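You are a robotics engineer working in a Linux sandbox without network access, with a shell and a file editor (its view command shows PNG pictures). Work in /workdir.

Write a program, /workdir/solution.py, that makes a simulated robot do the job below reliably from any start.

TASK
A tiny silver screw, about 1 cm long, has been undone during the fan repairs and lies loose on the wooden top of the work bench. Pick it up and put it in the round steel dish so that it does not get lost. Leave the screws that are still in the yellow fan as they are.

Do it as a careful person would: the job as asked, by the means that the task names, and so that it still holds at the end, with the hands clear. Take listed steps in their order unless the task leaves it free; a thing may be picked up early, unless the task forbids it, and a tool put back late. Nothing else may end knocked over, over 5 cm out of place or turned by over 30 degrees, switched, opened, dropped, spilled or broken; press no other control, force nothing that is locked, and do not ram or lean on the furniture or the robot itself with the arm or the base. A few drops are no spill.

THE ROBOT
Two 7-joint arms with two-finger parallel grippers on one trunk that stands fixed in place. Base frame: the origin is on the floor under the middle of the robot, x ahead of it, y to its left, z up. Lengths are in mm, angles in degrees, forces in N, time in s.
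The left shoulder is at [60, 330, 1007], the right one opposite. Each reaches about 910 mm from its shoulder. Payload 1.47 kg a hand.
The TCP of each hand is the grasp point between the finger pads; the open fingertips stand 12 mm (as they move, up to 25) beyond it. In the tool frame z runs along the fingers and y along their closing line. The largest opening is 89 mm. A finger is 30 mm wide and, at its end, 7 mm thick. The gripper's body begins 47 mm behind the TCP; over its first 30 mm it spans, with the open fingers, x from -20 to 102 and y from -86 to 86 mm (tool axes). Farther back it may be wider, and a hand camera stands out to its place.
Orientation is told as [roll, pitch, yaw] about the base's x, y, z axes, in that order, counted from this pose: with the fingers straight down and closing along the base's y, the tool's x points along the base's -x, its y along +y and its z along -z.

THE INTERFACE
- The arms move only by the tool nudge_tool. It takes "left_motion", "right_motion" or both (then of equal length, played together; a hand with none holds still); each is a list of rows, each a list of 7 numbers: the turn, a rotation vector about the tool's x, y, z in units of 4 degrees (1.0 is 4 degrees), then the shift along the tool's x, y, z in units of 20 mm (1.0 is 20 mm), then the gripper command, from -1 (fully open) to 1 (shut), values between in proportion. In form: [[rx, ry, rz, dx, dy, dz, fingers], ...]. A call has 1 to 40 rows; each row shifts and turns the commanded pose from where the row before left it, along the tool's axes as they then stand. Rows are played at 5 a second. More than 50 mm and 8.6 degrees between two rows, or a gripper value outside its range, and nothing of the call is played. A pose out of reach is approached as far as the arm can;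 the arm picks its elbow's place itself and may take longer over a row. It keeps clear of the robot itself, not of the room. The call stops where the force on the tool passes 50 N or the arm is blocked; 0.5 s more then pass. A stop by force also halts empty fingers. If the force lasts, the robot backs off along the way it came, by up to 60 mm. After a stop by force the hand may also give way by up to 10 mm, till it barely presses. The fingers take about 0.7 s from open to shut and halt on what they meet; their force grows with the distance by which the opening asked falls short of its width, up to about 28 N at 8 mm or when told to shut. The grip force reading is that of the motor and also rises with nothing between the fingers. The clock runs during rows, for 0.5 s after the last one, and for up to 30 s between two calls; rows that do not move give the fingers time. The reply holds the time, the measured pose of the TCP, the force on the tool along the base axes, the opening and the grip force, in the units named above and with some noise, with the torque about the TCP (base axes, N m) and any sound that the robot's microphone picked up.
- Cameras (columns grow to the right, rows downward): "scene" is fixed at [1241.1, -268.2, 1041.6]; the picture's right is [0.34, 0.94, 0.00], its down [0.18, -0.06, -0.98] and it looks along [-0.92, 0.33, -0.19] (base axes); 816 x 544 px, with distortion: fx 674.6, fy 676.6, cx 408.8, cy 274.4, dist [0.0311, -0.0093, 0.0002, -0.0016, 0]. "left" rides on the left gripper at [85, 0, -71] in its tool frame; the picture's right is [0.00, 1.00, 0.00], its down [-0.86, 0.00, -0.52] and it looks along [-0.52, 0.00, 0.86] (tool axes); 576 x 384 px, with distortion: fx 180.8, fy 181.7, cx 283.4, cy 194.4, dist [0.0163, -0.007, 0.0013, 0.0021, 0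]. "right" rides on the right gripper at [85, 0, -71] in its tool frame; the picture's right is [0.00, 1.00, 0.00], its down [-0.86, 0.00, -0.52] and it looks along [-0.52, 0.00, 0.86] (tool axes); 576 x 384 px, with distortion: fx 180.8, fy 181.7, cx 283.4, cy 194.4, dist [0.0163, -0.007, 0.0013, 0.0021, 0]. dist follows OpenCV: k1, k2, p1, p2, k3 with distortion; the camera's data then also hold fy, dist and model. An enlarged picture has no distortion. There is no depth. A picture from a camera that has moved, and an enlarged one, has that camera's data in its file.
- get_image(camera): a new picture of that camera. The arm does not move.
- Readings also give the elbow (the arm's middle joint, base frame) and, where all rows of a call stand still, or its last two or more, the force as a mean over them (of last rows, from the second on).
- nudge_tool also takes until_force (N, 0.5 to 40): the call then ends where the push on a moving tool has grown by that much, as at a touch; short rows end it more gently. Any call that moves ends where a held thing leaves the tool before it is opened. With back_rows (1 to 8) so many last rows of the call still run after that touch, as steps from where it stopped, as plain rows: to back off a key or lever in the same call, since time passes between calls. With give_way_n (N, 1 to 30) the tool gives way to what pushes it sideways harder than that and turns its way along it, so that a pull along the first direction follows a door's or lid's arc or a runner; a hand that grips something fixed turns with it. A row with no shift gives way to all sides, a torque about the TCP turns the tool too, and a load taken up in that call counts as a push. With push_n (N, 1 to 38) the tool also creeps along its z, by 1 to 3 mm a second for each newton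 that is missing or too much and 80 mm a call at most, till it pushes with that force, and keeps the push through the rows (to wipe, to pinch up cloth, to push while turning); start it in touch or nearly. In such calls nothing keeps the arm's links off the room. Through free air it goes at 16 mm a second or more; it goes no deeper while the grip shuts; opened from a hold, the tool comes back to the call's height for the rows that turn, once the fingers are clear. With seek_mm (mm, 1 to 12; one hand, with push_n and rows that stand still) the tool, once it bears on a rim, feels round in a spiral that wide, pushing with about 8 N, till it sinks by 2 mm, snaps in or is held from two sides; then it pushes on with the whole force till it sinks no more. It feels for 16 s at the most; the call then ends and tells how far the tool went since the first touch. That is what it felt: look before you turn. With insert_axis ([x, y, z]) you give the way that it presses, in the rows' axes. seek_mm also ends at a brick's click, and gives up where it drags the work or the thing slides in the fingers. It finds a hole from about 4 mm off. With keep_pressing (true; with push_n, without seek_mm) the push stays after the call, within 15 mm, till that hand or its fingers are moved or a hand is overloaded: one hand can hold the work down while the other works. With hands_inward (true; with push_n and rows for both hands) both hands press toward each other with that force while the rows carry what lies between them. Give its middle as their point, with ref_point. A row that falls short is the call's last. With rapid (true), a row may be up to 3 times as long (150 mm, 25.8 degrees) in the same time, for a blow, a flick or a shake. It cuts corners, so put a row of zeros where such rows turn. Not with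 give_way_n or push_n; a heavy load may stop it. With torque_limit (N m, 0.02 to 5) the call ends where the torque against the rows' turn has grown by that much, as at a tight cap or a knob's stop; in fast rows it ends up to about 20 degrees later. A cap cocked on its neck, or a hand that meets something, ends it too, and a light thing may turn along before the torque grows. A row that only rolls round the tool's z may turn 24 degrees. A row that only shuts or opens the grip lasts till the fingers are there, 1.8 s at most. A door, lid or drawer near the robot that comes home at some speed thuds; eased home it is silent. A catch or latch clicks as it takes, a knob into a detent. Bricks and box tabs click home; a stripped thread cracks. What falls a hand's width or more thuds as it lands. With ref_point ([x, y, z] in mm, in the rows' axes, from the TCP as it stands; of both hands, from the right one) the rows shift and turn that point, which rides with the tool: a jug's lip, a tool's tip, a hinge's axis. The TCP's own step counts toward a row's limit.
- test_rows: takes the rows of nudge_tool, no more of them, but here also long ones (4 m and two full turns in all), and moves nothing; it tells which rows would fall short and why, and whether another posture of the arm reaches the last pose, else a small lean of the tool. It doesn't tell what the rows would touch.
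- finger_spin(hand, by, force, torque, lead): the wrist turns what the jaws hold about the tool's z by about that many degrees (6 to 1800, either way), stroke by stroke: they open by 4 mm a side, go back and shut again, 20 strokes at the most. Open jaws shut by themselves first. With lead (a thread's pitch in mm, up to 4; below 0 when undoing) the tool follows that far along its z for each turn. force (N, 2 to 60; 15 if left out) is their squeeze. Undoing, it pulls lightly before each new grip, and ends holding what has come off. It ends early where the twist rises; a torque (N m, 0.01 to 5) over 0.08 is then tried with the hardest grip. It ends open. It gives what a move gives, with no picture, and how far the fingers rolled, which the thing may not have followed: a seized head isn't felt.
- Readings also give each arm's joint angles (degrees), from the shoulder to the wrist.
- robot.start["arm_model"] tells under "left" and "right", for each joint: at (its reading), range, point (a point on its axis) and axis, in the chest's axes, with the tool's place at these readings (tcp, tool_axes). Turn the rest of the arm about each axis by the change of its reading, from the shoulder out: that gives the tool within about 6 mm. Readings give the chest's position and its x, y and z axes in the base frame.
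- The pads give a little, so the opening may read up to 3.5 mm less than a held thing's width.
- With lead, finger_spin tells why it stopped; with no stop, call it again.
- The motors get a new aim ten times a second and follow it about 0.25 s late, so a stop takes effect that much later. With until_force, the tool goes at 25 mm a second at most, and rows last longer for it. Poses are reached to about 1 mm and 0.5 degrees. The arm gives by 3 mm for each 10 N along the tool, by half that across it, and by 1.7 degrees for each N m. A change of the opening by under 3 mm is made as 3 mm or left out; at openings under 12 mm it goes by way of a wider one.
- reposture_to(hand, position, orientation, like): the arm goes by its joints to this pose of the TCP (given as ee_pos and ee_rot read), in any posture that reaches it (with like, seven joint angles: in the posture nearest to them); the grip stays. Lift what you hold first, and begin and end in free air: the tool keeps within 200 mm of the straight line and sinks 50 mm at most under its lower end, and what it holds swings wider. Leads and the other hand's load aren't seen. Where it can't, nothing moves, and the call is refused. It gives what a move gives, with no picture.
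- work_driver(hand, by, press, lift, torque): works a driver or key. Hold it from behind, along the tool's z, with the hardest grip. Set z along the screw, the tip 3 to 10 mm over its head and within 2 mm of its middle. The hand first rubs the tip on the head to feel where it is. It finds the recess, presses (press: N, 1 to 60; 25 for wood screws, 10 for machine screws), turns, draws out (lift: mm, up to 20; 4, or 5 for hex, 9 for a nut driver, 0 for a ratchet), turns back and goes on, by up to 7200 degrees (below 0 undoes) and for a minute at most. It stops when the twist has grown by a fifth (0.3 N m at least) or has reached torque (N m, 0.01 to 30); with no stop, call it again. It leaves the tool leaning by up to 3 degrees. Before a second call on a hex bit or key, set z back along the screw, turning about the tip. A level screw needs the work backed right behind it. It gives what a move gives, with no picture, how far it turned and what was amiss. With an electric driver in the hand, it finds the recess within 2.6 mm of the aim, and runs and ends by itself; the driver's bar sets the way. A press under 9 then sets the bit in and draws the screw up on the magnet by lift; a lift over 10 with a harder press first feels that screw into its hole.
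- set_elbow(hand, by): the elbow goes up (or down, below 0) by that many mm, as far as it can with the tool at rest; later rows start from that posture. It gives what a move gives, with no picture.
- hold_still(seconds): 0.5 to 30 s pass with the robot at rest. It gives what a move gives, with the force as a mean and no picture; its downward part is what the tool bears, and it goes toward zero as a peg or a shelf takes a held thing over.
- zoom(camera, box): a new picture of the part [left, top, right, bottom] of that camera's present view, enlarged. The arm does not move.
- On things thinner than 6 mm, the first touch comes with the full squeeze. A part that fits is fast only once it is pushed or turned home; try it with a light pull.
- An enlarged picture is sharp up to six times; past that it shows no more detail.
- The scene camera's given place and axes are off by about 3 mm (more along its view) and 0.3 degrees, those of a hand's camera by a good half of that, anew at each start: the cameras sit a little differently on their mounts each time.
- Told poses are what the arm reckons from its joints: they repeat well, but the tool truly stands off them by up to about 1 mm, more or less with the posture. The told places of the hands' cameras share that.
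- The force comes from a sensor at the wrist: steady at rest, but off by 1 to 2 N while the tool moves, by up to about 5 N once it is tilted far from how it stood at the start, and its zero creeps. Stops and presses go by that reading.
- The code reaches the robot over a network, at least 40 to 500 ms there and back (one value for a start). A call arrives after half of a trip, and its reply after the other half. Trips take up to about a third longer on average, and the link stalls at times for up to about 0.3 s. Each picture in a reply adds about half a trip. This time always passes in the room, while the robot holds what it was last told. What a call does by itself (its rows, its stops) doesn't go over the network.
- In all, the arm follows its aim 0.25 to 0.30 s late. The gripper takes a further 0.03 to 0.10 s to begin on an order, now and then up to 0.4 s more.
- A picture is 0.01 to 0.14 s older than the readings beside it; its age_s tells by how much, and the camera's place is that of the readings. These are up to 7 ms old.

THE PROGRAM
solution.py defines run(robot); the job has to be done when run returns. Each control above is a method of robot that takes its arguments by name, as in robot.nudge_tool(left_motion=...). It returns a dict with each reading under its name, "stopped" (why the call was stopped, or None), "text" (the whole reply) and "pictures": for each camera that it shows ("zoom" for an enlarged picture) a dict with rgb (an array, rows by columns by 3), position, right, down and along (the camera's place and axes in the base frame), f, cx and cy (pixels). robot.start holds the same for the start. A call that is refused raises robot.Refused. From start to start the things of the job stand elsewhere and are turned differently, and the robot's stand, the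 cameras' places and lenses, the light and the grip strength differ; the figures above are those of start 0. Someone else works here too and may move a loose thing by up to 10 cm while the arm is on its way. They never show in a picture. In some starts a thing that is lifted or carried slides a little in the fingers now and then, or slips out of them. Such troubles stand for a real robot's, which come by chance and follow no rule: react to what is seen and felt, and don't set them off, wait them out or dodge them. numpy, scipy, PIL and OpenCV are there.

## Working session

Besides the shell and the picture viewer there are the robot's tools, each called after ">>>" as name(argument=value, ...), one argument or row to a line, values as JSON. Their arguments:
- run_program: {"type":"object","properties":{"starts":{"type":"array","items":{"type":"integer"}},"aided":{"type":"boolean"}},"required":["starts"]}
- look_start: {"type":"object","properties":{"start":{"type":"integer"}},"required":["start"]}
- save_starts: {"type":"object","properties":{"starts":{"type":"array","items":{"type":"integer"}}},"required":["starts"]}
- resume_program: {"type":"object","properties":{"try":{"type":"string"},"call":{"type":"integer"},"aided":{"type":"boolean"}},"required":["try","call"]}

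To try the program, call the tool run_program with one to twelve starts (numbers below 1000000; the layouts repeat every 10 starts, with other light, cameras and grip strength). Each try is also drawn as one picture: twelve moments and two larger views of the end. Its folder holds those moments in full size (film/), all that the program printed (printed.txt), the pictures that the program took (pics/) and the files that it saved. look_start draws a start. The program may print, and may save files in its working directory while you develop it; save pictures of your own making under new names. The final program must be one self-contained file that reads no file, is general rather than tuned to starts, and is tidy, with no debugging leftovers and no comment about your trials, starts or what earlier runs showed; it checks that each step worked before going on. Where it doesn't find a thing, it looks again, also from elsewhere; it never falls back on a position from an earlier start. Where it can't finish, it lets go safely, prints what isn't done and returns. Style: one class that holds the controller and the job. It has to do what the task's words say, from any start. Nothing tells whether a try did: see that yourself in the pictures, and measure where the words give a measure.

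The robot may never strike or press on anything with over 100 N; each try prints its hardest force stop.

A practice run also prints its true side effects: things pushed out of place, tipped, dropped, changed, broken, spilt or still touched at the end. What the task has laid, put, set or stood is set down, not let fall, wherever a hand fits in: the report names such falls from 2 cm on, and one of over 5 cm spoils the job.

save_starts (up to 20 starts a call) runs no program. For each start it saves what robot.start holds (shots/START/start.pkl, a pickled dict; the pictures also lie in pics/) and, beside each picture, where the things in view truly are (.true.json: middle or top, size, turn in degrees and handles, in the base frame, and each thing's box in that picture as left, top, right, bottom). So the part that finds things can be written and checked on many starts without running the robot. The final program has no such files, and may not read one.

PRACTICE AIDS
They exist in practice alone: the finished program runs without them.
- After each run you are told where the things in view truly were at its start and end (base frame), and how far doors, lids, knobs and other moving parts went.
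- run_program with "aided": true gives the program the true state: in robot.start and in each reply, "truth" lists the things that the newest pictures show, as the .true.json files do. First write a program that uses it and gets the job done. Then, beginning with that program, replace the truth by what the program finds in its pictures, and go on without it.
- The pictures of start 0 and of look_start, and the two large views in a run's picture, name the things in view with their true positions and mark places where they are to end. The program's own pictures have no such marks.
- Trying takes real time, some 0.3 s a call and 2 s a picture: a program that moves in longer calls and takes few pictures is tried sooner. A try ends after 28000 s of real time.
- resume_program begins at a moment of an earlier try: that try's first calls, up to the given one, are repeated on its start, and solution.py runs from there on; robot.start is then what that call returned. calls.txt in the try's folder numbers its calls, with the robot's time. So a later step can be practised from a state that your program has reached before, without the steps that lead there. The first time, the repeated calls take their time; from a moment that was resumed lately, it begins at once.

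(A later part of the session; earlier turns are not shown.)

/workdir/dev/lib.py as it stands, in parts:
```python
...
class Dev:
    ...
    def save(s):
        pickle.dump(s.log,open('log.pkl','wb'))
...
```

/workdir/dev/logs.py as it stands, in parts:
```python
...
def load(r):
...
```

View /workdir/runs/023_start29309/film.png

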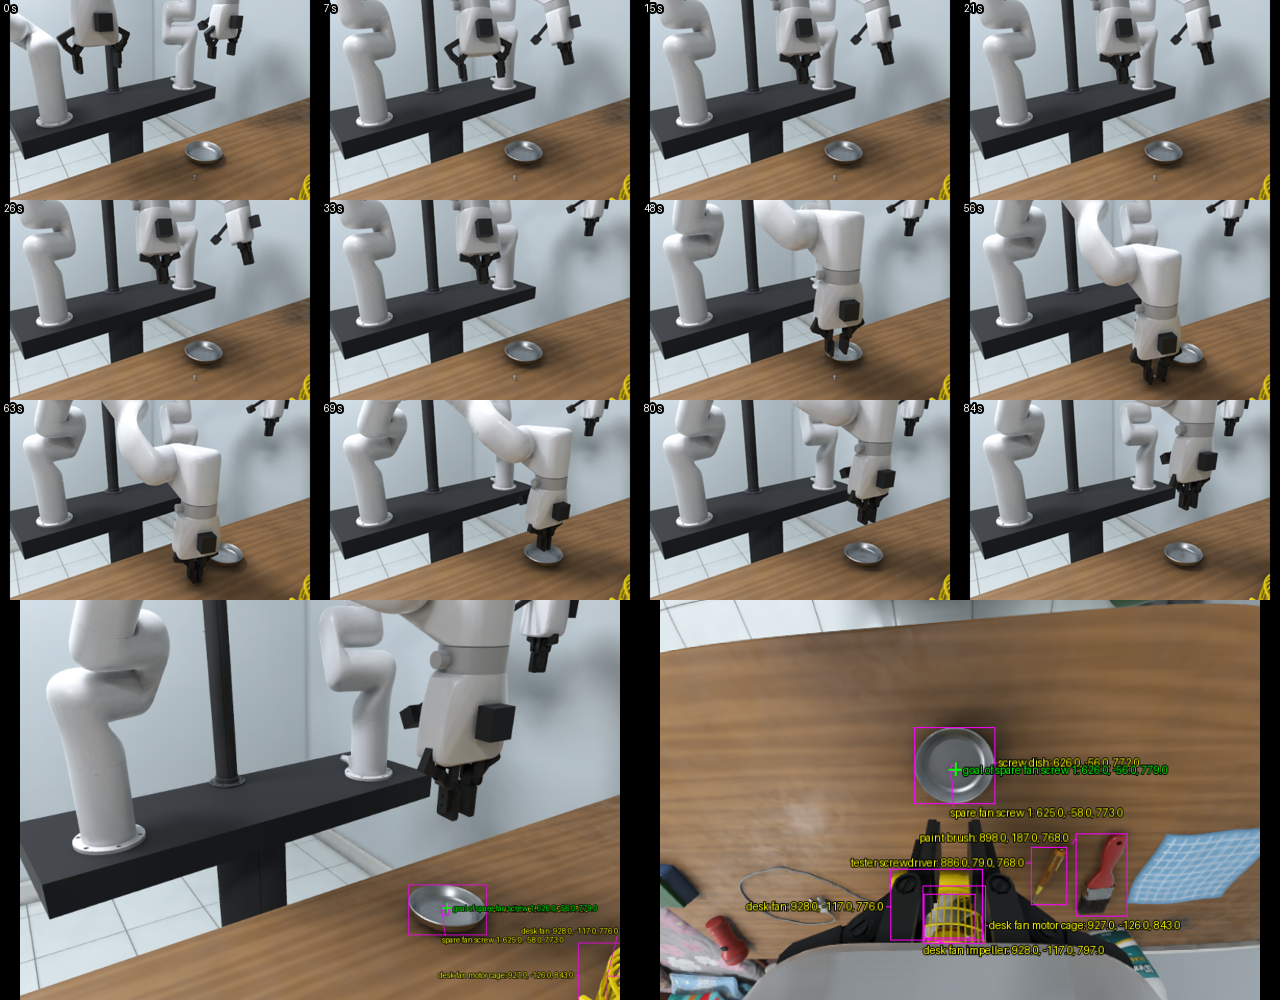

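```bash
cd /workdir && sed -n 1,470p solution.py
```

```text
"""Pick the loose screw up from the bench and set it down in the steel dish.

Lengths are in mm and angles in degrees, in the base frame unless said otherwise.
A hand's place is a stance [x, y, z, swing, lean]: the spot between the pads where the
screw's head belongs, the height of the lowest fingertip corner, the hand's yaw counted from
its bearing from the shoulder, and how far the fingers slant away from the hand camera.
"""
from collections import namedtuple
from itertools import islice

import cv2
import numpy as np
from scipy import ndimage
from scipy.spatial.transform import Rotation

SIDE = {"left": 1, "right": -1}
# The last joint cannot pass swing 0, so each hand works between two limits.
SWINGS, HOME_SWING = np.arange(25, 336, 10), {"left": 35, "right": 325}
LEANS = np.arange(-45, 21, 5)
ELBOW_UP = [20, 0, 0, 110, 0, 70, -145]
FINGERS_DOWN = np.diag([-1.0, 1.0, -1.0])
ARM_LENGTH, WRIST_BACK, WRIST_ASIDE = 648.9, 246.7, 76.0
TIP, PAD, FINGER = 25.0, 15.0, 7.4
FULL_OPENING, GRASP_OPENING, RELEASE_OPENING = 89.0, 26.0, 18.0
ATTEMPTS, DISH_PLAY = 24, 27.0

# Heights over the bench.
SCREW_MIDDLE, DISH_FLOOR, DISH_RIM = 5.0, 7.0, 22.0
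NEAR, CARRY, HOVER, CHECK, SEARCH, SURVEY, PARK = 20.0, 34.0, 70.0, 110.0, 150.0, 200.0, 260.0

# The screw's head and shank as rings: (distance above the head's middle, radius).
SCREW_PARTS = [[(1, 3.35), (-1, 3.35)], [(-1, 1.35), (-9, 1.35), (-11.3, 0.3)]]
# The screw rests on its point, on its head or on its side; head and tips are the heights of
# its head and of the fingertips that take it. On its side, they have to brush the bench.
Posture = namedtuple("Posture", "yaw tilt head tips")
POSTURES = [Posture(None, 0, 9.5, 1), Posture(None, 180, 1, 2),
            *(Posture(yaw, 76, 3.4, -1) for yaw in range(0, 360, 15))]

CELL, MAP_CORNER, MAP_SHAPE = 5.0, np.array([350.0, -700.0]), (150, 280, 50)
PATCH_OFFSETS = np.dstack(np.meshgrid(*[np.arange(-66, 67) / 3] * 2))

# Boxes round the nearly shut hand and its camera's line of sight, in the tool frame:
# x from, x to, half width, z from, z to.
HAND_BOXES = [(-15, 15, 20, 15, 25), (-15, 15, 27, -20, 15), (-15, 15, 45, -45, -20),
              (-22, 22, 65, -80, -45), (-52, 40, 52, -180, -80), (70, 108, 16, -100, -65),
              (15, 22, 3, -5, 4), (22, 40, 3, -30, -18)]
HAND_POINTS = np.array([(x, y, z) for x0, x1, half, z0, z1 in HAND_BOXES
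                        for x in np.linspace(x0, x1, 3) for y in np.linspace(-half, half, 5) for z in (z0, z1)])


class ScrewJob:
    def __init__(self, robot):
        self.robot = robot
        self.reading = robot.start
        self.shoulder = {hand: np.add(robot.start["chest position"], robot.start["arm_model"][hand]["point"][0])
                         for hand in SIDE}
        self.opening = {hand: FULL_OPENING for hand in SIDE}
        self.gains = {camera: self.white_balance(picture["rgb"]) for camera, picture in robot.start["pictures"].items()}
        self.camera_shift = {hand: np.zeros(3) for hand in SIDE}
        self.camera_contrast = {hand: 0.25 for hand in SIDE}
        self.hand = None
        self.bench = None
        self.bench_felt = False
        self.overviews = []
        self.solid = None
        self.bare_votes = None
        self.on_bench = None
        self.room = None
        self.dish = None
        self.dish_radius = None
        self.dish_moved = np.zeros(2)
        self.dish_slides = 0
        self.rim_checks = 0
        self.last_spot = None
        self.letdowns = []
        self.misses = []

    # ------------------------------------------------------------------ the job

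    def run(self):
        try:
            problem = self.work()
        except self.robot.Refused as refusal:
            problem = f"the robot refused a call ({refusal})"
        try:
            self.clear_away()
        except self.robot.Refused as refusal:
            print(f"The hand could not be cleared away ({refusal}).")
        print(f"Not done, the screw is not known to be in the dish: {problem}." if problem
              else "The screw is in the dish.")

    def work(self):
        """Do the job; return what stood in the way, or None."""
        if not self.take_bearings():
            return "the bench top was not found"
        spot = self.best_sighting(self.survey())
        for _ in range(ATTEMPTS):
            if spot is None:
                spot = self.search(self.nearby_viewpoints())
            if spot is None and self.finished():
                return None
            if spot is None:
                spot = self.search(self.wide_viewpoints())
            if self.dish is None and not self.search_dish():
                return "the dish was not found"
            if spot is None:
                if self.finished():
                    return None
                if not self.uncover_rim():
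                    return "the screw was not found"
                continue
            self.last_spot = spot
            if self.pick(spot) and self.deliver() and self.finished():
                return None
            if self.holding() and not self.put_back():
                return "the screw could not be set down"
            spot = None
        return "the screw could not be picked up and carried over"

    def take_bearings(self):
        """Measure and map the bench, find the dish, and leave both hands looking over the bench."""
        first = [self.corrected(camera, picture) for camera, picture in self.robot.start["pictures"].items()]
        if not self.measure_bench(first, np.arange(600, 920, 3.0)):
            first = [self.picture(camera) for camera in ("scene", *SIDE)]
            if not self.measure_bench(first, np.arange(450, 950, 3.0)):
                return False
        for hand, side in SIDE.items():
            tcp, axes = self.poses(hand, [510, side * 175, self.bench + SURVEY, HOME_SWING[hand], 20])
            angles = Rotation.from_matrix(axes[0] @ FINGERS_DOWN).as_euler("xyz", degrees=True)
            self.reading = self.robot.reposture_to(hand=hand, position=tcp[0].tolist(),
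                                                   orientation=angles.tolist(), like=ELBOW_UP)
            self.set_jaws(hand, 0)
        second = [self.picture(camera) for camera in ("scene", *SIDE)]
        self.measure_bench(first + second[1:], self.bench + np.arange(-12, 13.0))
        self.overviews = first + second
        self.map_afresh()
        self.find_dish(second)
        self.map_bench([])
        return True

    def feel_bench(self, screw):
        """Learn the bench's exact height by a light touch on bare wood, clear of the screw."""
        spots = [spot for spot in self.spots_round(screw) if np.linalg.norm((spot - screw)[:2]) > 80]
        for stance in islice(self.bare_stances(spots), 3):
            if self.travel(self.hand, stance + [0, 0, CARRY, 0, 0], HOVER):
                height = self.touch_down(self.hand, stance, 0)
                if height is not None and height < 20:
                    self.bench, self.bench_felt = self.bench + height, True
                    self.map_afresh()
                    return

    def pick(self, spot):
        """Take the screw between the pads; True once it is held."""
        if not self.take_hand(spot):
            return self.note_letdown(spot)
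        hand = self.hand
        self.set_jaws(hand, GRASP_OPENING)
        stance = self.choose(hand, spot)[0]
        if not self.bench_felt:
            self.feel_bench(spot)
        for _ in range(4):
            if not self.travel(hand, self.raised(hand, stance, HOVER), HOVER):
                return self.note_letdown(spot)
            self.look_about(hand)
            self.align_camera(hand)
            picture = self.zoom_at(hand, spot, 3)
            specks = [point for _, point in self.silver_specks(picture)]
            nearest = min(specks, key=lambda point: np.linalg.norm(point - spot), default=spot)
            head, posture, fit = self.fit_screw([picture], nearest)
            # A head that mirrors the wood shows no silver, but on bare wood its outline will do.
            if not specks and (fit < 0.3 or self.room[self.cell(head)] < 15):
                return self.note_letdown(spot)
            spot = self.last_spot = head
            before, stance = stance, self.choose(hand, spot, posture.yaw)[0]
            if stance is None:
                return self.note_letdown(spot)
            if np.abs(stance - before).max() < 9:
                break
        else:
            stance[3:] = before[3:]
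        if self.crowding(hand, self.approach(hand, stance)).max() > 0 and self.make_room(spot):
            return False
        if self.grasp(hand, stance, [picture]):
            self.letdowns, self.misses = [], []
            return True
        self.misses.append({"spot": spot, "hand": hand, "swing": stance[3]})
        return False

    def grasp(self, hand, stance, pictures):
        """Come down round the screw, feel for the bench, centre the pads on its head and shut them."""
        if not self.follow(hand, [self.raised(hand, stance, HOVER), self.raised(hand, stance, NEAR)], 15):
            return False
        if not self.aim(hand, stance, pictures) or not self.follow(hand, [self.raised(hand, stance, NEAR - 4)], 8):
            return False
        height = self.touch_down(hand, stance, 0)
        if height is None or abs(height) > 7:
            return False
        self.bench += height
        stance[2] = self.bench + 1
        posture = self.follow(hand, [stance], 4) and self.aim(hand, stance, pictures)
        if not posture:
            return False
        self.follow(hand, [stance, np.array([*stance[:2], self.bench + posture.tips, *stance[3:]])], 3)
        self.set_jaws(hand, 0, steps=6)
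        if not self.holding():
            self.set_jaws(hand, GRASP_OPENING)
        return self.holding()

    def aim(self, hand, stance, pictures):
        """Set the stance on the screw's head, by one more picture; its posture, or None if it has gone."""
        spot = np.append(stance[:2], self.bench + SCREW_MIDDLE)
        pictures.append(self.zoom_at(hand, spot, 4))
        head, posture, fit = self.fit_screw(pictures, spot)
        # A long step sideways would bring a finger against the screw.
        if fit < 0.17 or abs((head - spot) @ self.pose(hand)[1][:, 1]) > 5:
            return None
        stance[:2] = head[:2]
        return posture

    def deliver(self):
        """Carry the screw low to the dish and let go of it on the dish's floor."""
        hand = self.hand
        if self.choose(hand, self.dish, into_dish=True)[0] is None:
            self.pass_over()
            return False
        self.return_dish(12)
        if not (self.holding() and self.enter_dish(hand) and self.holding()):
            if not self.holding():
                print("The screw slipped out of the fingers; looking for it.")
                self.last_spot = self.stance(hand)[:3]
            return False
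        self.last_spot = self.stance(hand)[:3]
        self.set_jaws(hand, RELEASE_OPENING)
        return True

    def enter_dish(self, hand):
        """Bring the fingertips onto the middle of the dish's floor, wherever the dish now stands."""
        loaded = self.holding()
        for _ in range(5):
            stance = self.choose(hand, self.dish, into_dish=True)[0]
            if stance is None:
                return False
            over = stance + [0, 0, CARRY, 0, 0]
            arrived = self.travel(hand, over, CARRY, 20)
            if self.holding() != loaded:
                return False
            if not self.look_for_dish(hand):
                return False
            if not arrived or np.linalg.norm(self.dish - stance[:2]) > 7:
                continue
            height = self.touch_down(hand, stance, DISH_FLOOR)
            if self.holding() != loaded:
                return False
            if height is not None and height < DISH_RIM - 4:
                self.follow(hand, [stance + [0, 0, height + 1, 0, 0]], 4)
                if self.look_for_dish(hand) and np.linalg.norm(self.dish - stance[:2]) < 18:
                    return True
        return False

    def finished(self):
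        """True once the screw is seen in the dish, with the dish near its own place."""
        return self.screw_in_dish() and (not self.return_dish(DISH_PLAY + 5) or self.screw_in_dish())

    def screw_in_dish(self):
        """Look down into the dish for a small thing with edges in every direction."""
        if self.last_spot is None or self.dish is None:
            return False
        for _ in range(2):
            hand, aim = self.use_for_dish(), self.dish
            if hand is None:
                return False
            self.travel(hand, self.raised(hand, self.choose(hand, aim, into_dish=True)[0], CHECK), CHECK, 15)
            if self.look_for_dish(hand) and np.linalg.norm(self.dish - aim) < 20:
                break
        else:
            return False
        picture = self.zoom_at(hand, np.append(self.dish, self.bench + DISH_FLOOR), 3)
        span = np.arange(-50, 50.1, 0.5)
        points = self.grid(self.dish[0] + span, self.dish[1] + span, self.bench + DISH_FLOOR)
        light, seen = self.sample(picture, self.log_colour(picture["rgb"]).mean(2), points)
        dx, dy = np.gradient(cv2.GaussianBlur(light, (0, 0), 1), 0.5)
        xx, yy, xy = (cv2.GaussianBlur(product, (0, 0), 5) for product in (dx * dx, dy * dy, dx * dy))
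        cornerness = np.sqrt(np.maximum((xx + yy) / 2 - np.hypot((xx - yy) / 2, xy), 0))
        radius = np.hypot(*np.meshgrid(span, span)) / self.dish_radius
        plain = ndimage.binary_erosion(seen, iterations=12) & (radius < 0.72)
        return bool((cornerness > np.interp(radius, [0.4, 0.55], [0.04, 0.06]))[plain].any())

    def make_room(self, spot):
        """Slide the dish away from a screw that lies too close to its rim; True if that was tried."""
        away = self.dish - spot[:2]
        gap = np.linalg.norm(away)
        if gap > self.dish_radius + 20 or self.dish_slides >= 8:
            return False
        return self.slide_dish(away / gap * (self.dish_radius + 30 - gap))

    def uncover_rim(self):
        """Slide the dish a little to one side after the other: a lost screw may have rolled under its rim."""
        if self.last_spot is None or self.rim_checks >= 3:
            return False
        x, y = self.dish - self.dish_moved - self.last_spot[:2]
        angle = np.arctan2(y, x) + np.radians(120 * self.rim_checks)
        self.rim_checks += 1
        move = DISH_PLAY * np.array([np.cos(angle), np.sin(angle)]) - self.dish_moved
        return np.hypot(x, y) < self.dish_radius + 100 and self.slide_dish(move)

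    def return_dish(self, play):
        """Undo the slides if they add up to more than this; True if that was tried."""
        return np.linalg.norm(self.dish_moved) > play and self.slide_dish(-self.dish_moved)

    def slide_dish(self, move):
        """Push the dish along by its wall, from inside; False if no hand reaches it."""
        hand, length = self.use_for_dish(), np.linalg.norm(move)
        if hand is None:
            return False
        self.dish_slides += 1
        if not self.holding():
            self.set_jaws(hand, 0)
        if length > 5 and self.enter_dish(hand):
            start, way = self.dish, move / length
            stance, (tcp, axes) = self.stance(hand) + [0, 0, 2, 0, 0], self.pose(hand)
            tips = tcp + np.array([(x, y, TIP) for x in (-PAD, PAD) for y in (-FINGER, FINGER)]) @ axes.T
            free = 0.76 * self.dish_radius - ((tips[:, :2] - self.dish) @ way).max()
            self.follow(hand, [stance, stance + [*(way * (free + length)), 0, 0, 0]], 4, until_force=6)
            self.follow(hand, [self.stance(hand) - [*(way * free), 0, 0, 0]], 8)
            seen = self.look_for_dish(hand)
            self.dish_moved += self.dish - start if seen else move
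        return True

    def pass_over(self):
        """Set the screw down on bare wood that both hands reach."""
        spots = [np.array([x, y, self.bench]) for x in range(560, 741, 30) for y in range(-90, 91, 30)]
        self.set_down(sorted(spots, key=lambda spot: abs(spot[1]) + abs(spot[0] - 620) / 2))

    def put_back(self):
        """Set a held screw down on bare wood near where it was taken."""
        return self.set_down(self.spots_round(self.last_spot))

    def set_down(self, spots):
        """Set the held screw down on the first of these spots that is free; True once the hand is empty."""
        hand = self.hand
        for stance in islice(self.bare_stances(spots), 4):
            arrived = self.travel(hand, stance + [0, 0, CARRY, 0, 0], CARRY, 20)
            if arrived and self.touch_down(hand, stance, 0) is not None:
                self.set_jaws(hand, RELEASE_OPENING)
            if not self.holding():
                self.last_spot = self.stance(hand)[:3]
                return True
        return False

    def clear_away(self):
        """End with the working hand empty and well over the bench."""
        hand = self.hand
        if hand is None:
            return
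        if self.holding() and not self.put_back():
            self.touch_down(hand, self.stance(hand), 0)
            self.set_jaws(hand, RELEASE_OPENING)
        self.follow(hand, [self.raised(hand, self.stance(hand), SEARCH)], 15)

    # ------------------------------------------------------------------ searching

    def survey(self):
        return [sighting for camera in ("scene", *SIDE) for sighting in self.scan(camera)]

    def search(self, viewpoints):
        """Look from one viewpoint after the other until the screw is seen."""
        for hand, stance in viewpoints:
            self.use(hand)
            self.travel(hand, stance, CHECK)
            self.look_about(hand)
            spot = self.best_sighting(self.scan(hand))
            if spot is not None:
                return spot
        return self.best_sighting(self.scan("scene"))

    def search_dish(self):
        for hand, stance in self.wide_viewpoints():
            self.use(hand)
            self.travel(hand, stance, CHECK)
            self.look_about(hand)
            if self.dish is not None:
                return True
        return False

    def nearby_viewpoints(self):
        if self.hand is None or self.last_spot is None:
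            return
        hand, spot = self.hand, self.last_spot
        for offset in ([0, 0, 0], [0, 110, 0], [0, -110, 0]):
            stance = self.choose(hand, spot + offset, into_dish=True)[0]
            if stance is not None:
                yield hand, self.raised(hand, stance, SEARCH)

    def wide_viewpoints(self):
        for x, y in ((510, 175), (640, 330), (620, 0), (500, -40)):
            for hand, side in SIDE.items():
                yield hand, np.array([x, side * y, self.bench + SURVEY, HOME_SWING[hand], 20.0])

    def scan(self, camera):
        """Sightings from enlarged pictures of all parts of the view that show the bench."""
        overview = self.robot.start["pictures"]["scene"] if camera == "scene" else self.picture(camera)
        rows, columns = overview["rgb"].shape[:2]
        points = self.map_points(0)
        seen = self.sample(overview, overview["rgb"], points)[1] & self.on_bench
        u, v = self.project(overview, points[seen])
        sightings = []
        for top in np.linspace(0, 0.62, 3) * rows:
            for left in np.linspace(0, 0.62, 3) * columns:
                right, bottom = left + 0.38 * columns, top + 0.38 * rows
                inside = (u > left) & (u < right) & (v > top) & (v < bottom)
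                if inside.sum() > 20:
                    sightings += self.silver_specks(self.zoom(camera, [left, top, right, bottom]))
        return sightings

    def best_sighting(self, sightings):
        """The likeliest place; it counts for less with each failure there, and not at all after four letdowns."""
        def merit(sighting):
            score, spot = sighting
            letdowns = sum(np.linalg.norm((place - spot)[:2]) < 20 for place in self.letdowns)
            return score * 0.7 ** letdowns * 0.85 ** len(self.misses_near(spot)) * (letdowns < 4)
        return max(filter(merit, sightings), key=merit, default=(0, None))[1]

    def misses_near(self, spot):
        return [miss for miss in self.misses if np.linalg.norm(miss["spot"][:2] - spot[:2]) < 20]

    def note_letdown(self, spot):
        """Remember a place that was out of reach or showed no screw from close by."""
        self.letdowns.append(spot)
        return False

    def look_about(self, hand):
        """Bring the dish's place and the map up to date from the hand's present view."""
        picture = self.picture(hand)
        self.find_dish([picture], self.dish)
        self.map_bench([picture])

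    def look_for_dish(self, hand):
        return (self.find_dish([self.picture(hand)], self.dish)
                or self.find_dish([self.picture(camera) for camera in ("scene", *SIDE)]))

    # ------------------------------------------------------------------ planning

    @staticmethod
    def spots_round(middle):
        spots = [middle + [x, y, 0] for x in range(-180, 181, 30) for y in range(-180, 181, 30)]
        return sorted(spots, key=lambda spot: np.linalg.norm(spot - middle))

    def bare_stances(self, spots):
        """The working hand's stances on those spots that are bare wood, well away from edges and things."""
        inland = ndimage.binary_erosion(self.on_bench, iterations=14)
        for spot in spots:
            cell = self.cell(np.append(spot[:2], self.bench))
            beside_dish = np.linalg.norm(spot[:2] - self.dish) - self.dish_radius
            if inland[cell[:2]] and self.room[cell] > 40 and beside_dish > 50:
                stance = self.choose(self.hand, spot)[0]
                if stance is not None:
                    yield stance

    def take_hand(self, spot):
        """Go on with the hand that gets at both the screw and the dish more easily."""
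        costs = {hand: self.choose(hand, spot)[1] + min(self.choose(hand, self.dish, into_dish=True)[1], 20)
                 + 0.5 * (hand != self.hand) for hand in SIDE}
        hand = min(costs, key=costs.get)
        if np.isfinite(costs[hand]):
            self.use(hand)
        return np.isfinite(costs[hand])

    def use_for_dish(self):
        """Go on with a hand that reaches the dish, the present one if it does; None if there is none."""
        for hand in filter(None, (self.hand, *SIDE)):
```

```bash
cd /workdir && sed -n 471,960p solution.py
```

```text
            if self.choose(hand, self.dish, into_dish=True)[0] is not None:
                self.use(hand)
                return hand
        return None

    def use(self, hand):
        """Make this the working hand, with the other one out of its way."""
        if hand != self.hand:
            other = "left" if hand == "right" else "right"
            self.travel(other, np.array([400, SIDE[other] * 480, self.bench + PARK, HOME_SWING[other], 0.0]), CHECK)
            self.hand = hand

    def choose(self, hand, spot, axis=None, into_dish=False):
        """The best stance on the bench at a spot and its cost; None where the arm does not reach."""
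        stances = np.array([[spot[0], spot[1], self.bench, swing, lean] for swing in SWINGS for lean in LEANS])
        swing, lean = stances[:, 3], stances[:, 4]
        cost = np.abs(lean) / 10 + np.abs(swing - self.stance(hand)[3]) / 120
        for step in self.approach(hand, stances):
            cost += np.where(self.slack(hand, step) > 14, 0, np.inf)
            crowding = self.crowding(hand, step, not into_dish)
            cost += np.sqrt(crowding) + 2 * (crowding > 0)
        if axis is not None:
            skew = (self.bearing(hand, stances) + swing - axis + 90) % 180 - 90
            cost += np.minimum((skew / 25) ** 2, 3)
        for miss in self.misses_near(spot):
            if miss["hand"] == hand:
                cost += 1.5 * np.exp(-((swing - miss["swing"]) / 45) ** 2)
        return (stances[cost.argmin()] if np.isfinite(cost.min()) else None), cost.min()

    def approach(self, hand, stances):
        return np.array([self.raised(hand, stances, height) for height in (0, NEAR, 2 * NEAR, HOVER)])

    def raised(self, hand, stances, height):
        """Stances drawn back along the fingers, or moved on along them, to a height over the bench."""
        moved = np.array(stances, float)
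        yaw = np.radians(self.bearing(hand, moved) + moved[..., 3])
        back = (self.bench + height - moved[..., 2]) * np.tan(np.radians(moved[..., 4]))
        moved[..., 0] -= back * np.cos(yaw)
        moved[..., 1] -= back * np.sin(yaw)
        moved[..., 2] = self.bench + height
        return moved

    def bearing(self, hand, stances):
        offset = stances[..., :2] - self.shoulder[hand][:2]
        return np.degrees(np.arctan2(offset[..., 1], offset[..., 0]))

    @staticmethod
    def tip_offset(yaw, lean):
        """From the TCP to a stance's point; with a lean that lies near the pads' low corner."""
        yaw, slant = np.radians(yaw), np.radians(np.abs(lean))
        inset = np.clip(1.1 / np.maximum(np.tan(slant), 1e-3), 2, PAD)
        ahead = np.sign(lean) * (TIP * np.sin(slant) - PAD * np.cos(slant) + inset)
        return np.stack([ahead * np.cos(yaw), ahead * np.sin(yaw), -TIP * np.cos(slant) - PAD * np.sin(slant)], -1)

    def poses(self, hand, stances):
        stances = np.atleast_2d(np.asarray(stances, float))
        yaw, lean = self.bearing(hand, stances) + stances[:, 3], stances[:, 4]
        axes = Rotation.from_euler("ZY", np.stack([yaw, -lean], -1), degrees=True).as_matrix() @ FINGERS_DOWN
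        return stances[:, :3] - self.tip_offset(yaw, lean), axes

    def slack(self, hand, stances):
        """How much of the arm's length is left over."""
        tcp, axes = self.poses(hand, stances)
        wrist = tcp - WRIST_BACK * axes[..., 2] - self.shoulder[hand]
        along = (wrist * axes[..., 2]).sum(1)
        aside = np.linalg.norm(wrist - along[:, None] * axes[..., 2], axis=1)
        return ARM_LENGTH - np.hypot(along, aside - WRIST_ASIDE)

    def crowding(self, hand, stances, mind_dish=True):
        """Zero where the hand keeps its distance from all things, more the closer it comes."""
        tcp, axes = self.poses(hand, stances)
        points = tcp[:, None] + HAND_POINTS @ axes.transpose(0, 2, 1)
        lack = np.maximum(12 - self.room[self.cell(points)], 0)
        if mind_dish and self.dish is not None:
            beside = np.linalg.norm(points[..., :2] - self.dish, axis=2) - self.dish_radius
            lack += np.maximum(6 - np.maximum(beside, points[..., 2] - self.bench - DISH_RIM), 0)
        return lack.sum(1)

    def between(self, hand, stances, step):
        """The stances of the rows along a chain of stances, after the first."""
        chain = []
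        for a, b in zip(stances, stances[1:]):
            turn = np.abs(b - a)[3:].sum() + np.linalg.norm((b - a)[:2]) / 7
            count = int(np.ceil(max(np.linalg.norm((b - a)[:3]) / step, turn / 7, 0.0) - 0.02))
            chain += list(np.linspace(a, b, count + 1)[1:])
        return np.array(chain or [stances[-1]])

    def travel(self, hand, goal, lowest, step=30):
        """Go to a stance by the lowest way that is free and in reach, if need be drawn in to the shoulder."""
        start, best = self.stance(hand), (np.inf, None)
        for height in np.arange(lowest, max(lowest, SURVEY) + 40, 25):
            ends = [self.raised(hand, end, max(height, end[2] - self.bench)) for end in (start, goal)]
            for pull in (0, 0.1, 0.2, 0.3):
                drawn_in = [end + [*(pull * (self.shoulder[hand] - end[:3])[:2]), 0, 0, 0] for end in ends]
                route = [ends[0], *drawn_in, ends[1], goal]
                chain = self.between(hand, [start, *route], 15)
                cost = (height + 60 * pull + 10 * np.sqrt(self.crowding(hand, chain)).sum()
                        + 100 * np.maximum(8 - self.slack(hand, chain), 0).max())
                if cost < best[0]:
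                    best = (cost, route)
        return self.follow(hand, best[1], step)

    # ------------------------------------------------------------------ the controller

    def pose(self, hand):
        axes = Rotation.from_euler("xyz", self.reading[hand + "_ee_rot"], degrees=True).as_matrix() @ FINGERS_DOWN
        return np.array(self.reading[hand + "_ee_pos"], float), axes

    def stance(self, hand):
        tcp, axes = self.pose(hand)
        yaw, lean = np.degrees(np.arctan2(-axes[0, 1], axes[1, 1])), -np.degrees(np.arcsin(axes[2, 0]))
        point = tcp + self.tip_offset(yaw, lean)
        return np.array([*point, (yaw - self.bearing(hand, point)) % 360, lean])

    def holding(self):
        return bool(self.hand and self.opening[self.hand] == 0 and 0.7 < self.reading[self.hand + "_grip_width"] < 13)

    @staticmethod
    def still_row(opening):
        return [0.0] * 6 + [float(1 - 2 * opening / FULL_OPENING)]

    def set_jaws(self, hand, opening, steps=1):
        openings = [*np.linspace(self.opening[hand], opening, steps + 1)[1:], opening]
        self.opening[hand] = opening
        self.reading = self.robot.nudge_tool(**{hand + "_motion": [self.still_row(width) for width in openings]})

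    def follow(self, hand, stances, step, **options):
        """Move through a chain of stances; True if the hand got to the last one."""
        tcps, frames = self.poses(hand, self.between(hand, [self.stance(hand), *stances], step))
        still = self.still_row(self.opening[hand])
        for first in range(0, len(tcps), 39):
            (tcp, axes), rows = self.pose(hand), []
            for next_tcp, next_axes in zip(tcps[first:first + 39], frames[first:first + 39]):
                turn = Rotation.from_matrix(axes.T @ next_axes).as_rotvec(degrees=True)
                rows.append([*(turn / 4).tolist(), *((next_tcp - tcp) @ axes / 20).tolist(), still[6]])
                tcp, axes = next_tcp, next_axes
            self.reading = self.robot.nudge_tool(**{hand + "_motion": rows + [still]}, **options)
            if self.reading["stopped"] or np.linalg.norm(self.pose(hand)[0] - tcp) > 6:
                return False
        return True

    def touch_down(self, hand, stance, expected):
        """Sink gently until something is felt; its height over the bench, or None."""
        goal = np.array([*stance[:2], self.bench - (9 if self.bench_felt else 20), *stance[3:]])
        loaded = self.holding()
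        for force in (2, 3):
            if self.follow(hand, [goal], 2, until_force=force) or self.holding() != loaded:
                return None
            height = self.stance(hand)[2] - self.bench
            if height < expected + 5:
                break
        return height

    # ------------------------------------------------------------------ pictures

    @classmethod
    def white_balance(cls, rgb):
        """The gains that take out a camera's colour cast; the coolest third of the room counts as grey."""
        colour = cls.log_colour(rgb, 1.5)[(rgb.max(2) > 60) & (rgb.max(2) < 245)]
        warmth = colour[:, 0] - colour[:, 2]
        cast = np.median((colour - colour[:, 1:2])[warmth <= np.percentile(warmth, 35)], axis=0)
        return np.exp(cast.max() - cast)

    def corrected(self, camera, picture):
        """A picture with its colours put right; a hand's also with its camera's true place and the tool's pose."""
        picture = {**picture, "rgb": np.minimum(picture["rgb"] * self.gains[camera], 255)}
        if camera in SIDE:
            tcp, axes = self.pose(camera)
            picture["position"] = picture["position"] + axes @ self.camera_shift[camera]
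            picture["tool"] = (tcp, axes, self.reading[camera + "_grip_width"])
        return picture

    def picture(self, camera):
        return self.corrected(camera, self.robot.get_image(camera=camera)["pictures"][camera])

    def zoom(self, camera, box):
        reply = self.robot.zoom(camera=camera, box=[int(edge) for edge in box])
        return self.corrected(camera, reply["pictures"]["zoom"])

    def zoom_at(self, hand, point, times):
        """An enlarged picture round a point; where to cut comes from the camera's mount."""
        lens = self.robot.start["pictures"][hand]
        axes = Rotation.from_euler("xyz", self.robot.start[hand + "_ee_rot"], degrees=True).as_matrix() @ FINGERS_DOWN
        tcp, now = self.pose(hand)
        middle = np.array(self.project(lens, self.robot.start[hand + "_ee_pos"] + axes @ ((point - tcp) @ now)))
        size = np.array(lens["rgb"].shape[1::-1])
        corner = np.clip(middle - size / times / 2, 0, size - size / times)
        return self.zoom(hand, [*corner, *(corner + size / times)])

    def align_camera(self, hand):
        """Correct the camera's place by the clearest view so far of the dark fingertips' outline."""
        tcp, axes = self.pose(hand)
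        edge = np.array([PAD - 1, 0, TIP])
        picture = self.zoom_at(hand, tcp + axes @ edge, 4)
        half = picture.pop("tool")[2] / 2
        way = edge - (picture["position"] - tcp) @ axes
        way /= np.linalg.norm(way)
        y, z = np.meshgrid(np.arange(-150, 151) / 5, TIP + np.arange(-90, 51) / 5, indexing="ij")
        points = np.dstack([np.full_like(y, edge[0]), y, z])
        outside = np.maximum(np.abs(y) - half - FINGER, z - TIP)
        outline = (outside * np.exp(-2 * outside ** 2) * (np.abs(y) > half + 2.5))[35:-35, 60:-40]
        outline = np.where(outline > 0, outline / outline[outline > 0].sum(), -outline / outline[outline < 0].sum())
        red, shift = self.log_colour(picture["rgb"])[..., 0], self.camera_shift[hand]
        for nearer in np.arange(-12, 13.0):
            light = self.sample(picture, red, tcp + (points - nearer * way) @ axes.T)[0]
            light = np.minimum(light, np.percentile(light, 5) + 0.8)
            contrast = cv2.matchTemplate(light, outline.astype(np.float32), cv2.TM_CCORR)
            if contrast.max() > self.camera_contrast[hand]:
                error = np.array([0, *(np.array(np.unravel_index(contrast.argmax(), contrast.shape)) - [35, 60]) / 5])
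                self.camera_shift[hand], self.camera_contrast[hand] = shift + nearer * way - error, contrast.max()

    @staticmethod
    def project(picture, points):
        offset = np.asarray(points, float) - picture["position"]
        depth = np.maximum(offset @ picture["along"], 1e-3)
        x = np.clip(offset @ picture["right"] / depth, -2.5, 2.5)
        y = np.clip(offset @ picture["down"] / depth, -2.5, 2.5)
        k1, k2, p1, p2, k3 = picture.get("dist", np.zeros(5))
        r2 = np.minimum(x * x + y * y, 4)
        gain = 1 + r2 * (k1 + r2 * (k2 + r2 * k3))
        u = x * gain + 2 * p1 * x * y + p2 * (r2 + 2 * x * x)
        v = y * gain + 2 * p2 * x * y + p1 * (r2 + 2 * y * y)
        return picture["f"] * u + picture["cx"], picture.get("fy", picture["f"]) * v + picture["cy"]

    @staticmethod
    def ray(picture, u, v):
        """The unit direction of a pixel of an enlarged picture, which has no distortion."""
        way = (picture["along"] + picture["right"] * (u - picture["cx"]) / picture["f"]
               + picture["down"] * (v - picture["cy"]) / picture["f"])
        return way / np.linalg.norm(way)

    @staticmethod
    def behind_hand(picture, points):
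        """Which points the camera's own gripper hides."""
        tcp, axes, opening = picture["tool"]
        eye = (picture["position"] - tcp) @ axes
        way = (points - tcp) @ axes - eye
        hidden = np.zeros(points.shape[:-1], bool)
        for x in np.linspace(-PAD - 1, PAD + 1, 5):
            part = (x - eye[0]) / np.minimum(way[..., 0], -1e-6)
            y, z = np.abs(eye[1] + part * way[..., 1]), eye[2] + part * way[..., 2]
            within = y < opening / 2 + np.interp(z, [-45, -25, 8, 16], [52, 19, 15, 9.5])
            hidden |= (part < 1) & within & (z < TIP + 2) & ((y > opening / 2 - 2) | (z < -25))
        return hidden

    @classmethod
    def sample(cls, picture, image, points):
        """The image's values at a 2D array of points, and which of the points are in view."""
        u, v = cls.project(picture, points)
        rows, columns = image.shape[:2]
        seen = (u >= 0) & (u <= columns - 1) & (v >= 0) & (v <= rows - 1)
        seen &= (points - picture["position"]) @ picture["along"] > 20
        if "tool" in picture:
            seen &= ~cls.behind_hand(picture, points)
        return cv2.remap(image, u.astype(np.float32), v.astype(np.float32), cv2.INTER_LINEAR), seen

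    @classmethod
    def patch(cls, picture, point):
        """A small upright picture that looks straight at a point, where it has three pixels a millimetre."""
        distance = np.linalg.norm(point - picture["position"])
        along = (point - picture["position"]) / distance
        right = np.cross(along, [0, 0, 1.0]) / np.linalg.norm(along[:2])
        down = np.cross(along, right)
        points = point + PATCH_OFFSETS @ np.array([right, down])
        rgb, seen = cls.sample(picture, cv2.GaussianBlur(picture["rgb"].astype(np.float32), (0, 0), 0.7), points)
        return {"rgb": rgb, "seen": seen, "points": points, "position": picture["position"],
                "right": right, "down": down, "along": along, "f": 3 * distance, "cx": 66, "cy": 66}

    @staticmethod
    def edges(image, soft):
        """Each pixel's edge direction, with the angle doubled so that light and dark sides count alike."""
        dy, dx = np.gradient(image, axis=(0, 1))
        doubled = np.atleast_3d((dx + 1j * dy) ** 2).sum(2)
        doubled /= np.abs(doubled) + soft ** 2
        return np.dstack([doubled.real, doubled.imag]).astype(np.float32)

    @staticmethod
    def log_colour(rgb, blur=0.8):
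        return np.log(cv2.GaussianBlur(rgb.astype(np.float32), (0, 0), blur) + 4)

    @staticmethod
    def is_wood(colour):
        red, yellow = colour[..., 0] - colour[..., 1], colour[..., 1] - colour[..., 2]
        return ((red > 0.07) & (red + yellow > 0.2) & (red + yellow < 1.25) & (yellow < 0.85)
                & (yellow < 2.2 * red + 0.1) & (red < 1.5 * yellow + 0.1))

    @staticmethod
    def grid(xs, ys, z):
        x, y = np.meshgrid(xs, ys, indexing="ij")
        return np.dstack([x, y, np.full_like(x, z)])

    # ------------------------------------------------------------------ finding things

    def measure_bench(self, pictures, heights):
        """Take the height at which the wood's grain agrees best between the pictures."""
        layers = []
        for picture in pictures:
            colour = self.log_colour(picture["rgb"])
            wood = ndimage.binary_erosion(self.is_wood(colour), np.ones((3, 3)))
            layers.append(np.dstack([colour.mean(2), wood]).astype(np.float32))
        scores = np.zeros(len(heights))
        for index, z in enumerate(heights):
            points = self.grid(np.arange(400, 1000, 3.0), np.arange(-600, 600, 6.0), z)
            grains = []
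            for picture, layer in zip(pictures, layers):
                values, seen = self.sample(picture, layer, points)
                wood = (seen & (values[..., 1] > 0.99)).astype(np.float32)
                fine, coarse = (cv2.GaussianBlur(values[..., 0] * wood, (0, 0), blur)
                                / (cv2.GaussianBlur(wood, (0, 0), blur) + 1e-6) for blur in (1, 4))
                grain = np.clip(fine - coarse, -0.05, 0.05) * wood
                for other, other_wood in grains:
                    norm = np.sqrt((grain ** 2 * other_wood).sum() * (other ** 2 * wood).sum() + 1e-9)
                    overlap = min(1.0, np.sqrt((wood * other_wood).sum() / 4000))
                    scores[index] += (grain * other).sum() / norm * overlap
                grains.append((grain, wood))
        self.bench = float(heights[scores.argmax()])
        return scores.max() > 0.25

    def map_points(self, level):
        xs, ys = (MAP_CORNER[k] + CELL * np.arange(MAP_SHAPE[k]) for k in (0, 1))
        return self.grid(xs, ys, self.bench + 2 + CELL * level)

    def cell(self, points):
        index = np.round((points - np.append(MAP_CORNER, self.bench + 2)) / CELL).astype(int)
        return tuple(np.clip(index[..., k], 0, MAP_SHAPE[k] - 1) for k in range(3))

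    def map_afresh(self):
        self.solid, self.bare_votes = np.ones(MAP_SHAPE, bool), np.zeros(MAP_SHAPE[:2], int)
        self.map_bench(self.overviews)

    def map_bench(self, pictures):
        """Carve away the space through which wood is seen; what is left standing may be a thing."""
        for picture in pictures:
            wood = ndimage.binary_erosion(self.is_wood(self.log_colour(picture["rgb"])), np.ones((3, 3)))
            for level in range(MAP_SHAPE[2]):
                values, seen = self.sample(picture, wood.astype(np.float32), self.map_points(level))
                free = seen & (values > 0.99)
                self.solid[..., level] &= ~free
                if level == 0:
                    self.bare_votes += free
        if self.dish is not None:
            self.solid[np.linalg.norm(self.map_points(0)[..., :2] - self.dish, axis=2) < self.dish_radius + 10] = False
        past_edge = np.cumsum(ndimage.binary_opening(self.bare_votes >= 2, np.ones((7, 7))), axis=0)
        past_edge = ndimage.grey_closing(past_edge, size=(1, 27))
        x, y = self.map_points(0)[..., :2].transpose(2, 0, 1)
        self.on_bench = ndimage.binary_dilation(past_edge > 0, iterations=3) & (x < 960) & (np.abs(y) < 560)
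        footprints = ndimage.binary_opening(self.solid[..., 0] & (past_edge > 8), np.ones((2, 2)))
        things = np.logical_and.accumulate(self.solid, axis=2) & footprints[..., None]
        self.room = ndimage.distance_transform_edt(~things, sampling=CELL) - CELL

    def find_dish(self, pictures, near=None):
        """Look on the bench for a grey disc ringed by wood at the height of the rim."""
        if near is None:
            xs, ys = np.arange(400, 1000, 2.0), np.arange(-600, 600, 2.0)
        else:
            xs, ys = (middle + np.arange(-190, 191, 2.0) for middle in near)
        points = self.grid(xs, ys, self.bench + DISH_RIM)
        grey, wood, views = np.zeros((3, len(xs), len(ys)), np.float32)
        for picture in pictures:
            colour, seen = self.sample(picture, self.log_colour(picture["rgb"]), points)
            grey += seen & (np.ptp(colour, axis=2) < 0.22) & (colour[..., 1] > 3.5)
            wood += seen & self.is_wood(colour)
            views += seen
        distance = 2 * np.hypot(*np.mgrid[-40:41, -40:41])
        inland = ndimage.binary_erosion(self.on_bench, iterations=8)[self.cell(points)[:2]]

        def share(layer, inner, outer):
            ring = np.clip(distance - inner + 1, 0, 2) * np.clip(outer - distance + 1, 0, 2) / 4
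            count, total = (cv2.filter2D(a, -1, ring.astype(np.float32), borderType=cv2.BORDER_CONSTANT)
                            for a in (layer, views))
            return count / np.maximum(total, 0.5 * ring.sum())

        best = (0.0, None, None)
        for radius in [self.dish_radius] if self.dish_radius else range(38, 66, 2):
            score = inland * share(grey, -1, radius) * share(grey, radius - 7, radius) * share(wood, radius, radius + 9)
            index = np.unravel_index(score.argmax(), score.shape)
            if score[index] > best[0]:
                best = (score[index], points[index][:2], radius)
        found = best[0] > 0.42
        if found:
            self.dish, self.dish_radius = best[1:]
        return found

    def silver_specks(self, picture):
        """Sightings (score, place) of screw-like things on the wood in an enlarged picture."""
        eye, (rows, columns) = picture["position"], picture["rgb"].shape[:2]
        scale = picture["f"] * max(-self.ray(picture, columns / 2, rows / 2)[2], 0.35) / (eye[2] - self.bench)
        colour = self.log_colour(picture["rgb"], max(0.8, 0.5 * scale))
        warmth = colour[..., 0] - colour[..., 2]
        around = cv2.morphologyEx(warmth, cv2.MORPH_CLOSE, np.ones((int(20 * scale) | 1,) * 2))
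        pale = around - warmth > 0.55 * np.maximum(around, 0.3)
        _, _, stats, centres = cv2.connectedComponentsWithStats(pale.astype(np.uint8))
        sightings = []
        for (_, _, width, height, area), centre in zip(stats[1:], centres[1:]):
            way = self.ray(picture, *centre)
            if way[2] > -0.25:
                continue
            point = eye + way * (self.bench + SCREW_MIDDLE - eye[2]) / way[2]
            pixel, cell = (point - eye) @ picture["along"] / picture["f"], self.cell(point)
            if area * pixel ** 2 > 5 and max(width, height) * pixel < 30 and self.on_bench[cell[:2]]:
                sightings.append((self.likeness(self.patch(picture, point)) * (1 if "tool" in picture else 0.7), point))
        return [sighting for sighting in sightings if sighting[0] > 0]

    def likeness(self, patch):
        """How much the speck in the middle of a patch looks like a loose silver screw."""
        eye, points, seen = patch["position"], patch["points"], patch["seen"]
        if self.dish is not None:
            at_rim = eye + (points - eye) * (self.bench + DISH_RIM - eye[2]) / (points[..., 2:] - eye[2])
            seen &= np.linalg.norm(at_rim[..., :2] - self.dish, axis=2) > self.dish_radius + 2
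        colour, distance = self.log_colour(patch["rgb"], 1.0), np.linalg.norm(PATCH_OFFSETS, axis=2)
        warmth, wood = colour[..., 0] - colour[..., 2], self.is_wood(colour)
        ring = seen & wood & (distance > 9) & (distance < 17)
        if ring.sum() < 1200:
            return 0
        ground = np.median(colour[ring], axis=0)
        pallor = 1 - warmth / np.median(warmth[ring])
        pale = cv2.morphologyEx((seen & (pallor > 0.45)).astype(np.uint8), cv2.MORPH_CLOSE,
                                cv2.getStructuringElement(cv2.MORPH_ELLIPSE, (9, 9)))
        labels = cv2.connectedComponents(pale)[1]
        middle = labels[(distance < 4) & (labels > 0)]
        if not middle.size:
            return 0
        blob = labels == np.bincount(middle).argmax()
        area, gap = blob.sum() / 9, ndimage.distance_transform_edt(~blob) / 3
        if not 14 < area < 90 or not seen[gap < 0.7].all():
            return 0
        width, length = np.ptp(PATCH_OFFSETS[blob] @ np.linalg.eigh(np.cov(PATCH_OFFSETS[blob].T))[1], axis=0)
        alone = (wood & (np.abs(pallor) < 0.45))[seen & (gap > 2) & (gap < 7)].mean()
        gaudy = (np.ptp(colour, axis=2) > np.ptp(ground) + 0.45)[seen & (gap < 5)].mean()
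        silver = np.percentile(pallor[blob], 75)
        shine = np.percentile(colour[blob][:, 1], 80) - ground[1]
        # A faint or thin speck passes only where it is clearly no part of something else.
        plain = alone > 0.95 and width > 3.2 and silver > 0.58 or alone > 0.65 and width > 4.8 and silver > 0.75
        if not (plain and width < 10.5 and 5.5 < length < 14.5 and gaudy < 0.03 and shine > -0.3):
            return 0
        return alone ** 4 * min(silver, 0.85) * min(area, 35) * min(width, 5.5)

    def fit_screw(self, pictures, spot):
        """The head's place and the posture whose outline fits best, and how well the last picture bears them out."""
        span = np.arange(-14, 14.1, 0.5)
        heads = [self.grid(spot[0] + span, spot[1] + span, self.bench + posture.head) for posture in POSTURES]
        fits = []
        for patch in (self.patch(picture, spot) for picture in pictures):
            edges = self.edges(self.log_colour(patch["rgb"]), 0.05) * patch["seen"][..., None]
            edges = np.pad(edges, ((40, 40), (40, 40), (0, 0)))
            matches = [cv2.matchTemplate(edges, self.outline(patch, posture), cv2.TM_CCORR) for posture in POSTURES]
            fits.append([self.sample(patch, match, points)[0] for match, points in zip(matches, heads)])
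        total = np.sum(fits, axis=0)
        best, i, j = np.unravel_index(total.argmax(), total.shape)
        nearby = np.max(fits[-1], axis=0)[max(i - 6, 0):i + 7, max(j - 6, 0):j + 7]
        return heads[best][i, j], POSTURES[best], nearby.max()

    def outline(self, patch, posture):
        """The edges that a screw in this posture would show in a patch, with its head in the middle."""
        turn = Rotation.from_euler("ZY", [posture.yaw or 0, posture.tilt], degrees=True)
        view = np.array([patch["right"], patch["down"], patch["along"]]) @ turn.as_matrix()
        far_to_near = SCREW_PARTS if view[2, 2] > 0 else SCREW_PARTS[::-1]
        shape, angles = np.zeros((81, 81), np.float32), np.linspace(0, 2 * np.pi, 24)
        for shade, part in zip((1.0, 1.6), far_to_near):
            rings = np.array([(r * np.cos(a), r * np.sin(a), z) for z, r in part for a in angles])
            corners = np.round((rings @ view[:2].T * 3 + 40) * 16).astype(np.int32)
            cv2.fillConvexPoly(shape, cv2.convexHull(corners), shade, shift=4)
        edges = self.edges(cv2.GaussianBlur(shape, (0, 0), 1), 0.3)
        return edges / (np.linalg.norm(edges, axis=2).sum() ** 0.75 * 180 ** 0.25)


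def run(robot):
    ScrewJob(robot).run()
```

```bash
cd /workdir/runs/023_start29309 && ls . film && ls pics | tail -30 && for f in *.txt *.json; do [ -f "$f" ] && echo "== $f" && head -c 1500 "$f" | tail -n 12; done; python3 - <<'E'
from PIL import Image
import glob
fs=sorted(glob.glob('film/*'))
print(fs)
ims=[Image.open(f) for f in fs if f.endswith(('.png','.jpg'))]
sel=ims[6:8]
w,h=sel[0].size
o=Image.new('RGB',(w*2,h))
for i,m in enumerate(sel): o.paste(m,(i*w,0))
o.save('/tmp/two.png')
import json
for f in sorted(glob.glob('pics/*.json'))[-14:]:
    d=json.load(open(f)); print(f, [round(v) for v in d.get('position',[])])
E
```

```text
.:
calls.txt
film
film.png
pics
printed.txt
solution.py

film:
00_0s.png
01_7s.png
02_15s.png
03_21s.png
04_26s.png
05_33s.png
06_48s.png
07_56s.png
08_63s.png
09_69s.png
10_80s.png
11_84s.png
030_zoom.json
030_zoom.png
031_zoom.json
031_zoom.png
032_zoom.json
032_zoom.png
033_zoom.json
033_zoom.png
034_zoom.json
034_zoom.png
042_right.json
042_right.png
043_zoom.json
043_zoom.png
044_zoom.json
044_zoom.png
047_zoom.json
047_zoom.png
052_zoom.json
052_zoom.png
057_right.json
057_right.png
060_right.json
060_right.png
064_right.json
064_right.png
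068_right.json
068_right.png
069_zoom.json
069_zoom.png
== calls.txt
47 66.0 s nudge_tool
48 66.5 s get_image
49 68.6 s nudge_tool
50 69.1 s get_image
51 73.5 s nudge_tool
52 74.9 s nudge_tool
53 75.4 s get_image
54 77.2 s nudge_tool
55 80.1 s nudge_tool
56 80.6 s get_image
57 81.3 s zoom
58 83.3 s nudge_tool
== printed.txt
The screw is in the dish.
['film/00_0s.png', 'film/01_7s.png', 'film/02_15s.png', 'film/03_21s.png', 'film/04_26s.png', 'film/05_33s.png', 'film/06_48s.png', 'film/07_56s.png', 'film/08_63s.png', 'film/09_69s.png', 'film/10_80s.png', 'film/11_84s.png']
pics/031_zoom.json [413, -146, 1029]
pics/032_zoom.json [413, -146, 1029]
pics/033_zoom.json [413, -146, 1029]
pics/034_zoom.json [413, -146, 1029]
pics/042_right.json [556, -142, 927]
pics/043_zoom.json [556, -142, 926]
pics/044_zoom.json [556, -142, 926]
pics/047_zoom.json [561, -148, 876]
pics/052_zoom.json [562, -147, 858]
pics/057_right.json [505, -77, 891]
pics/060_right.json [543, -44, 890]
pics/064_right.json [542, -44, 865]
pics/068_right.json [541, -42, 967]
pics/069_zoom.json [541, -42, 967]
```

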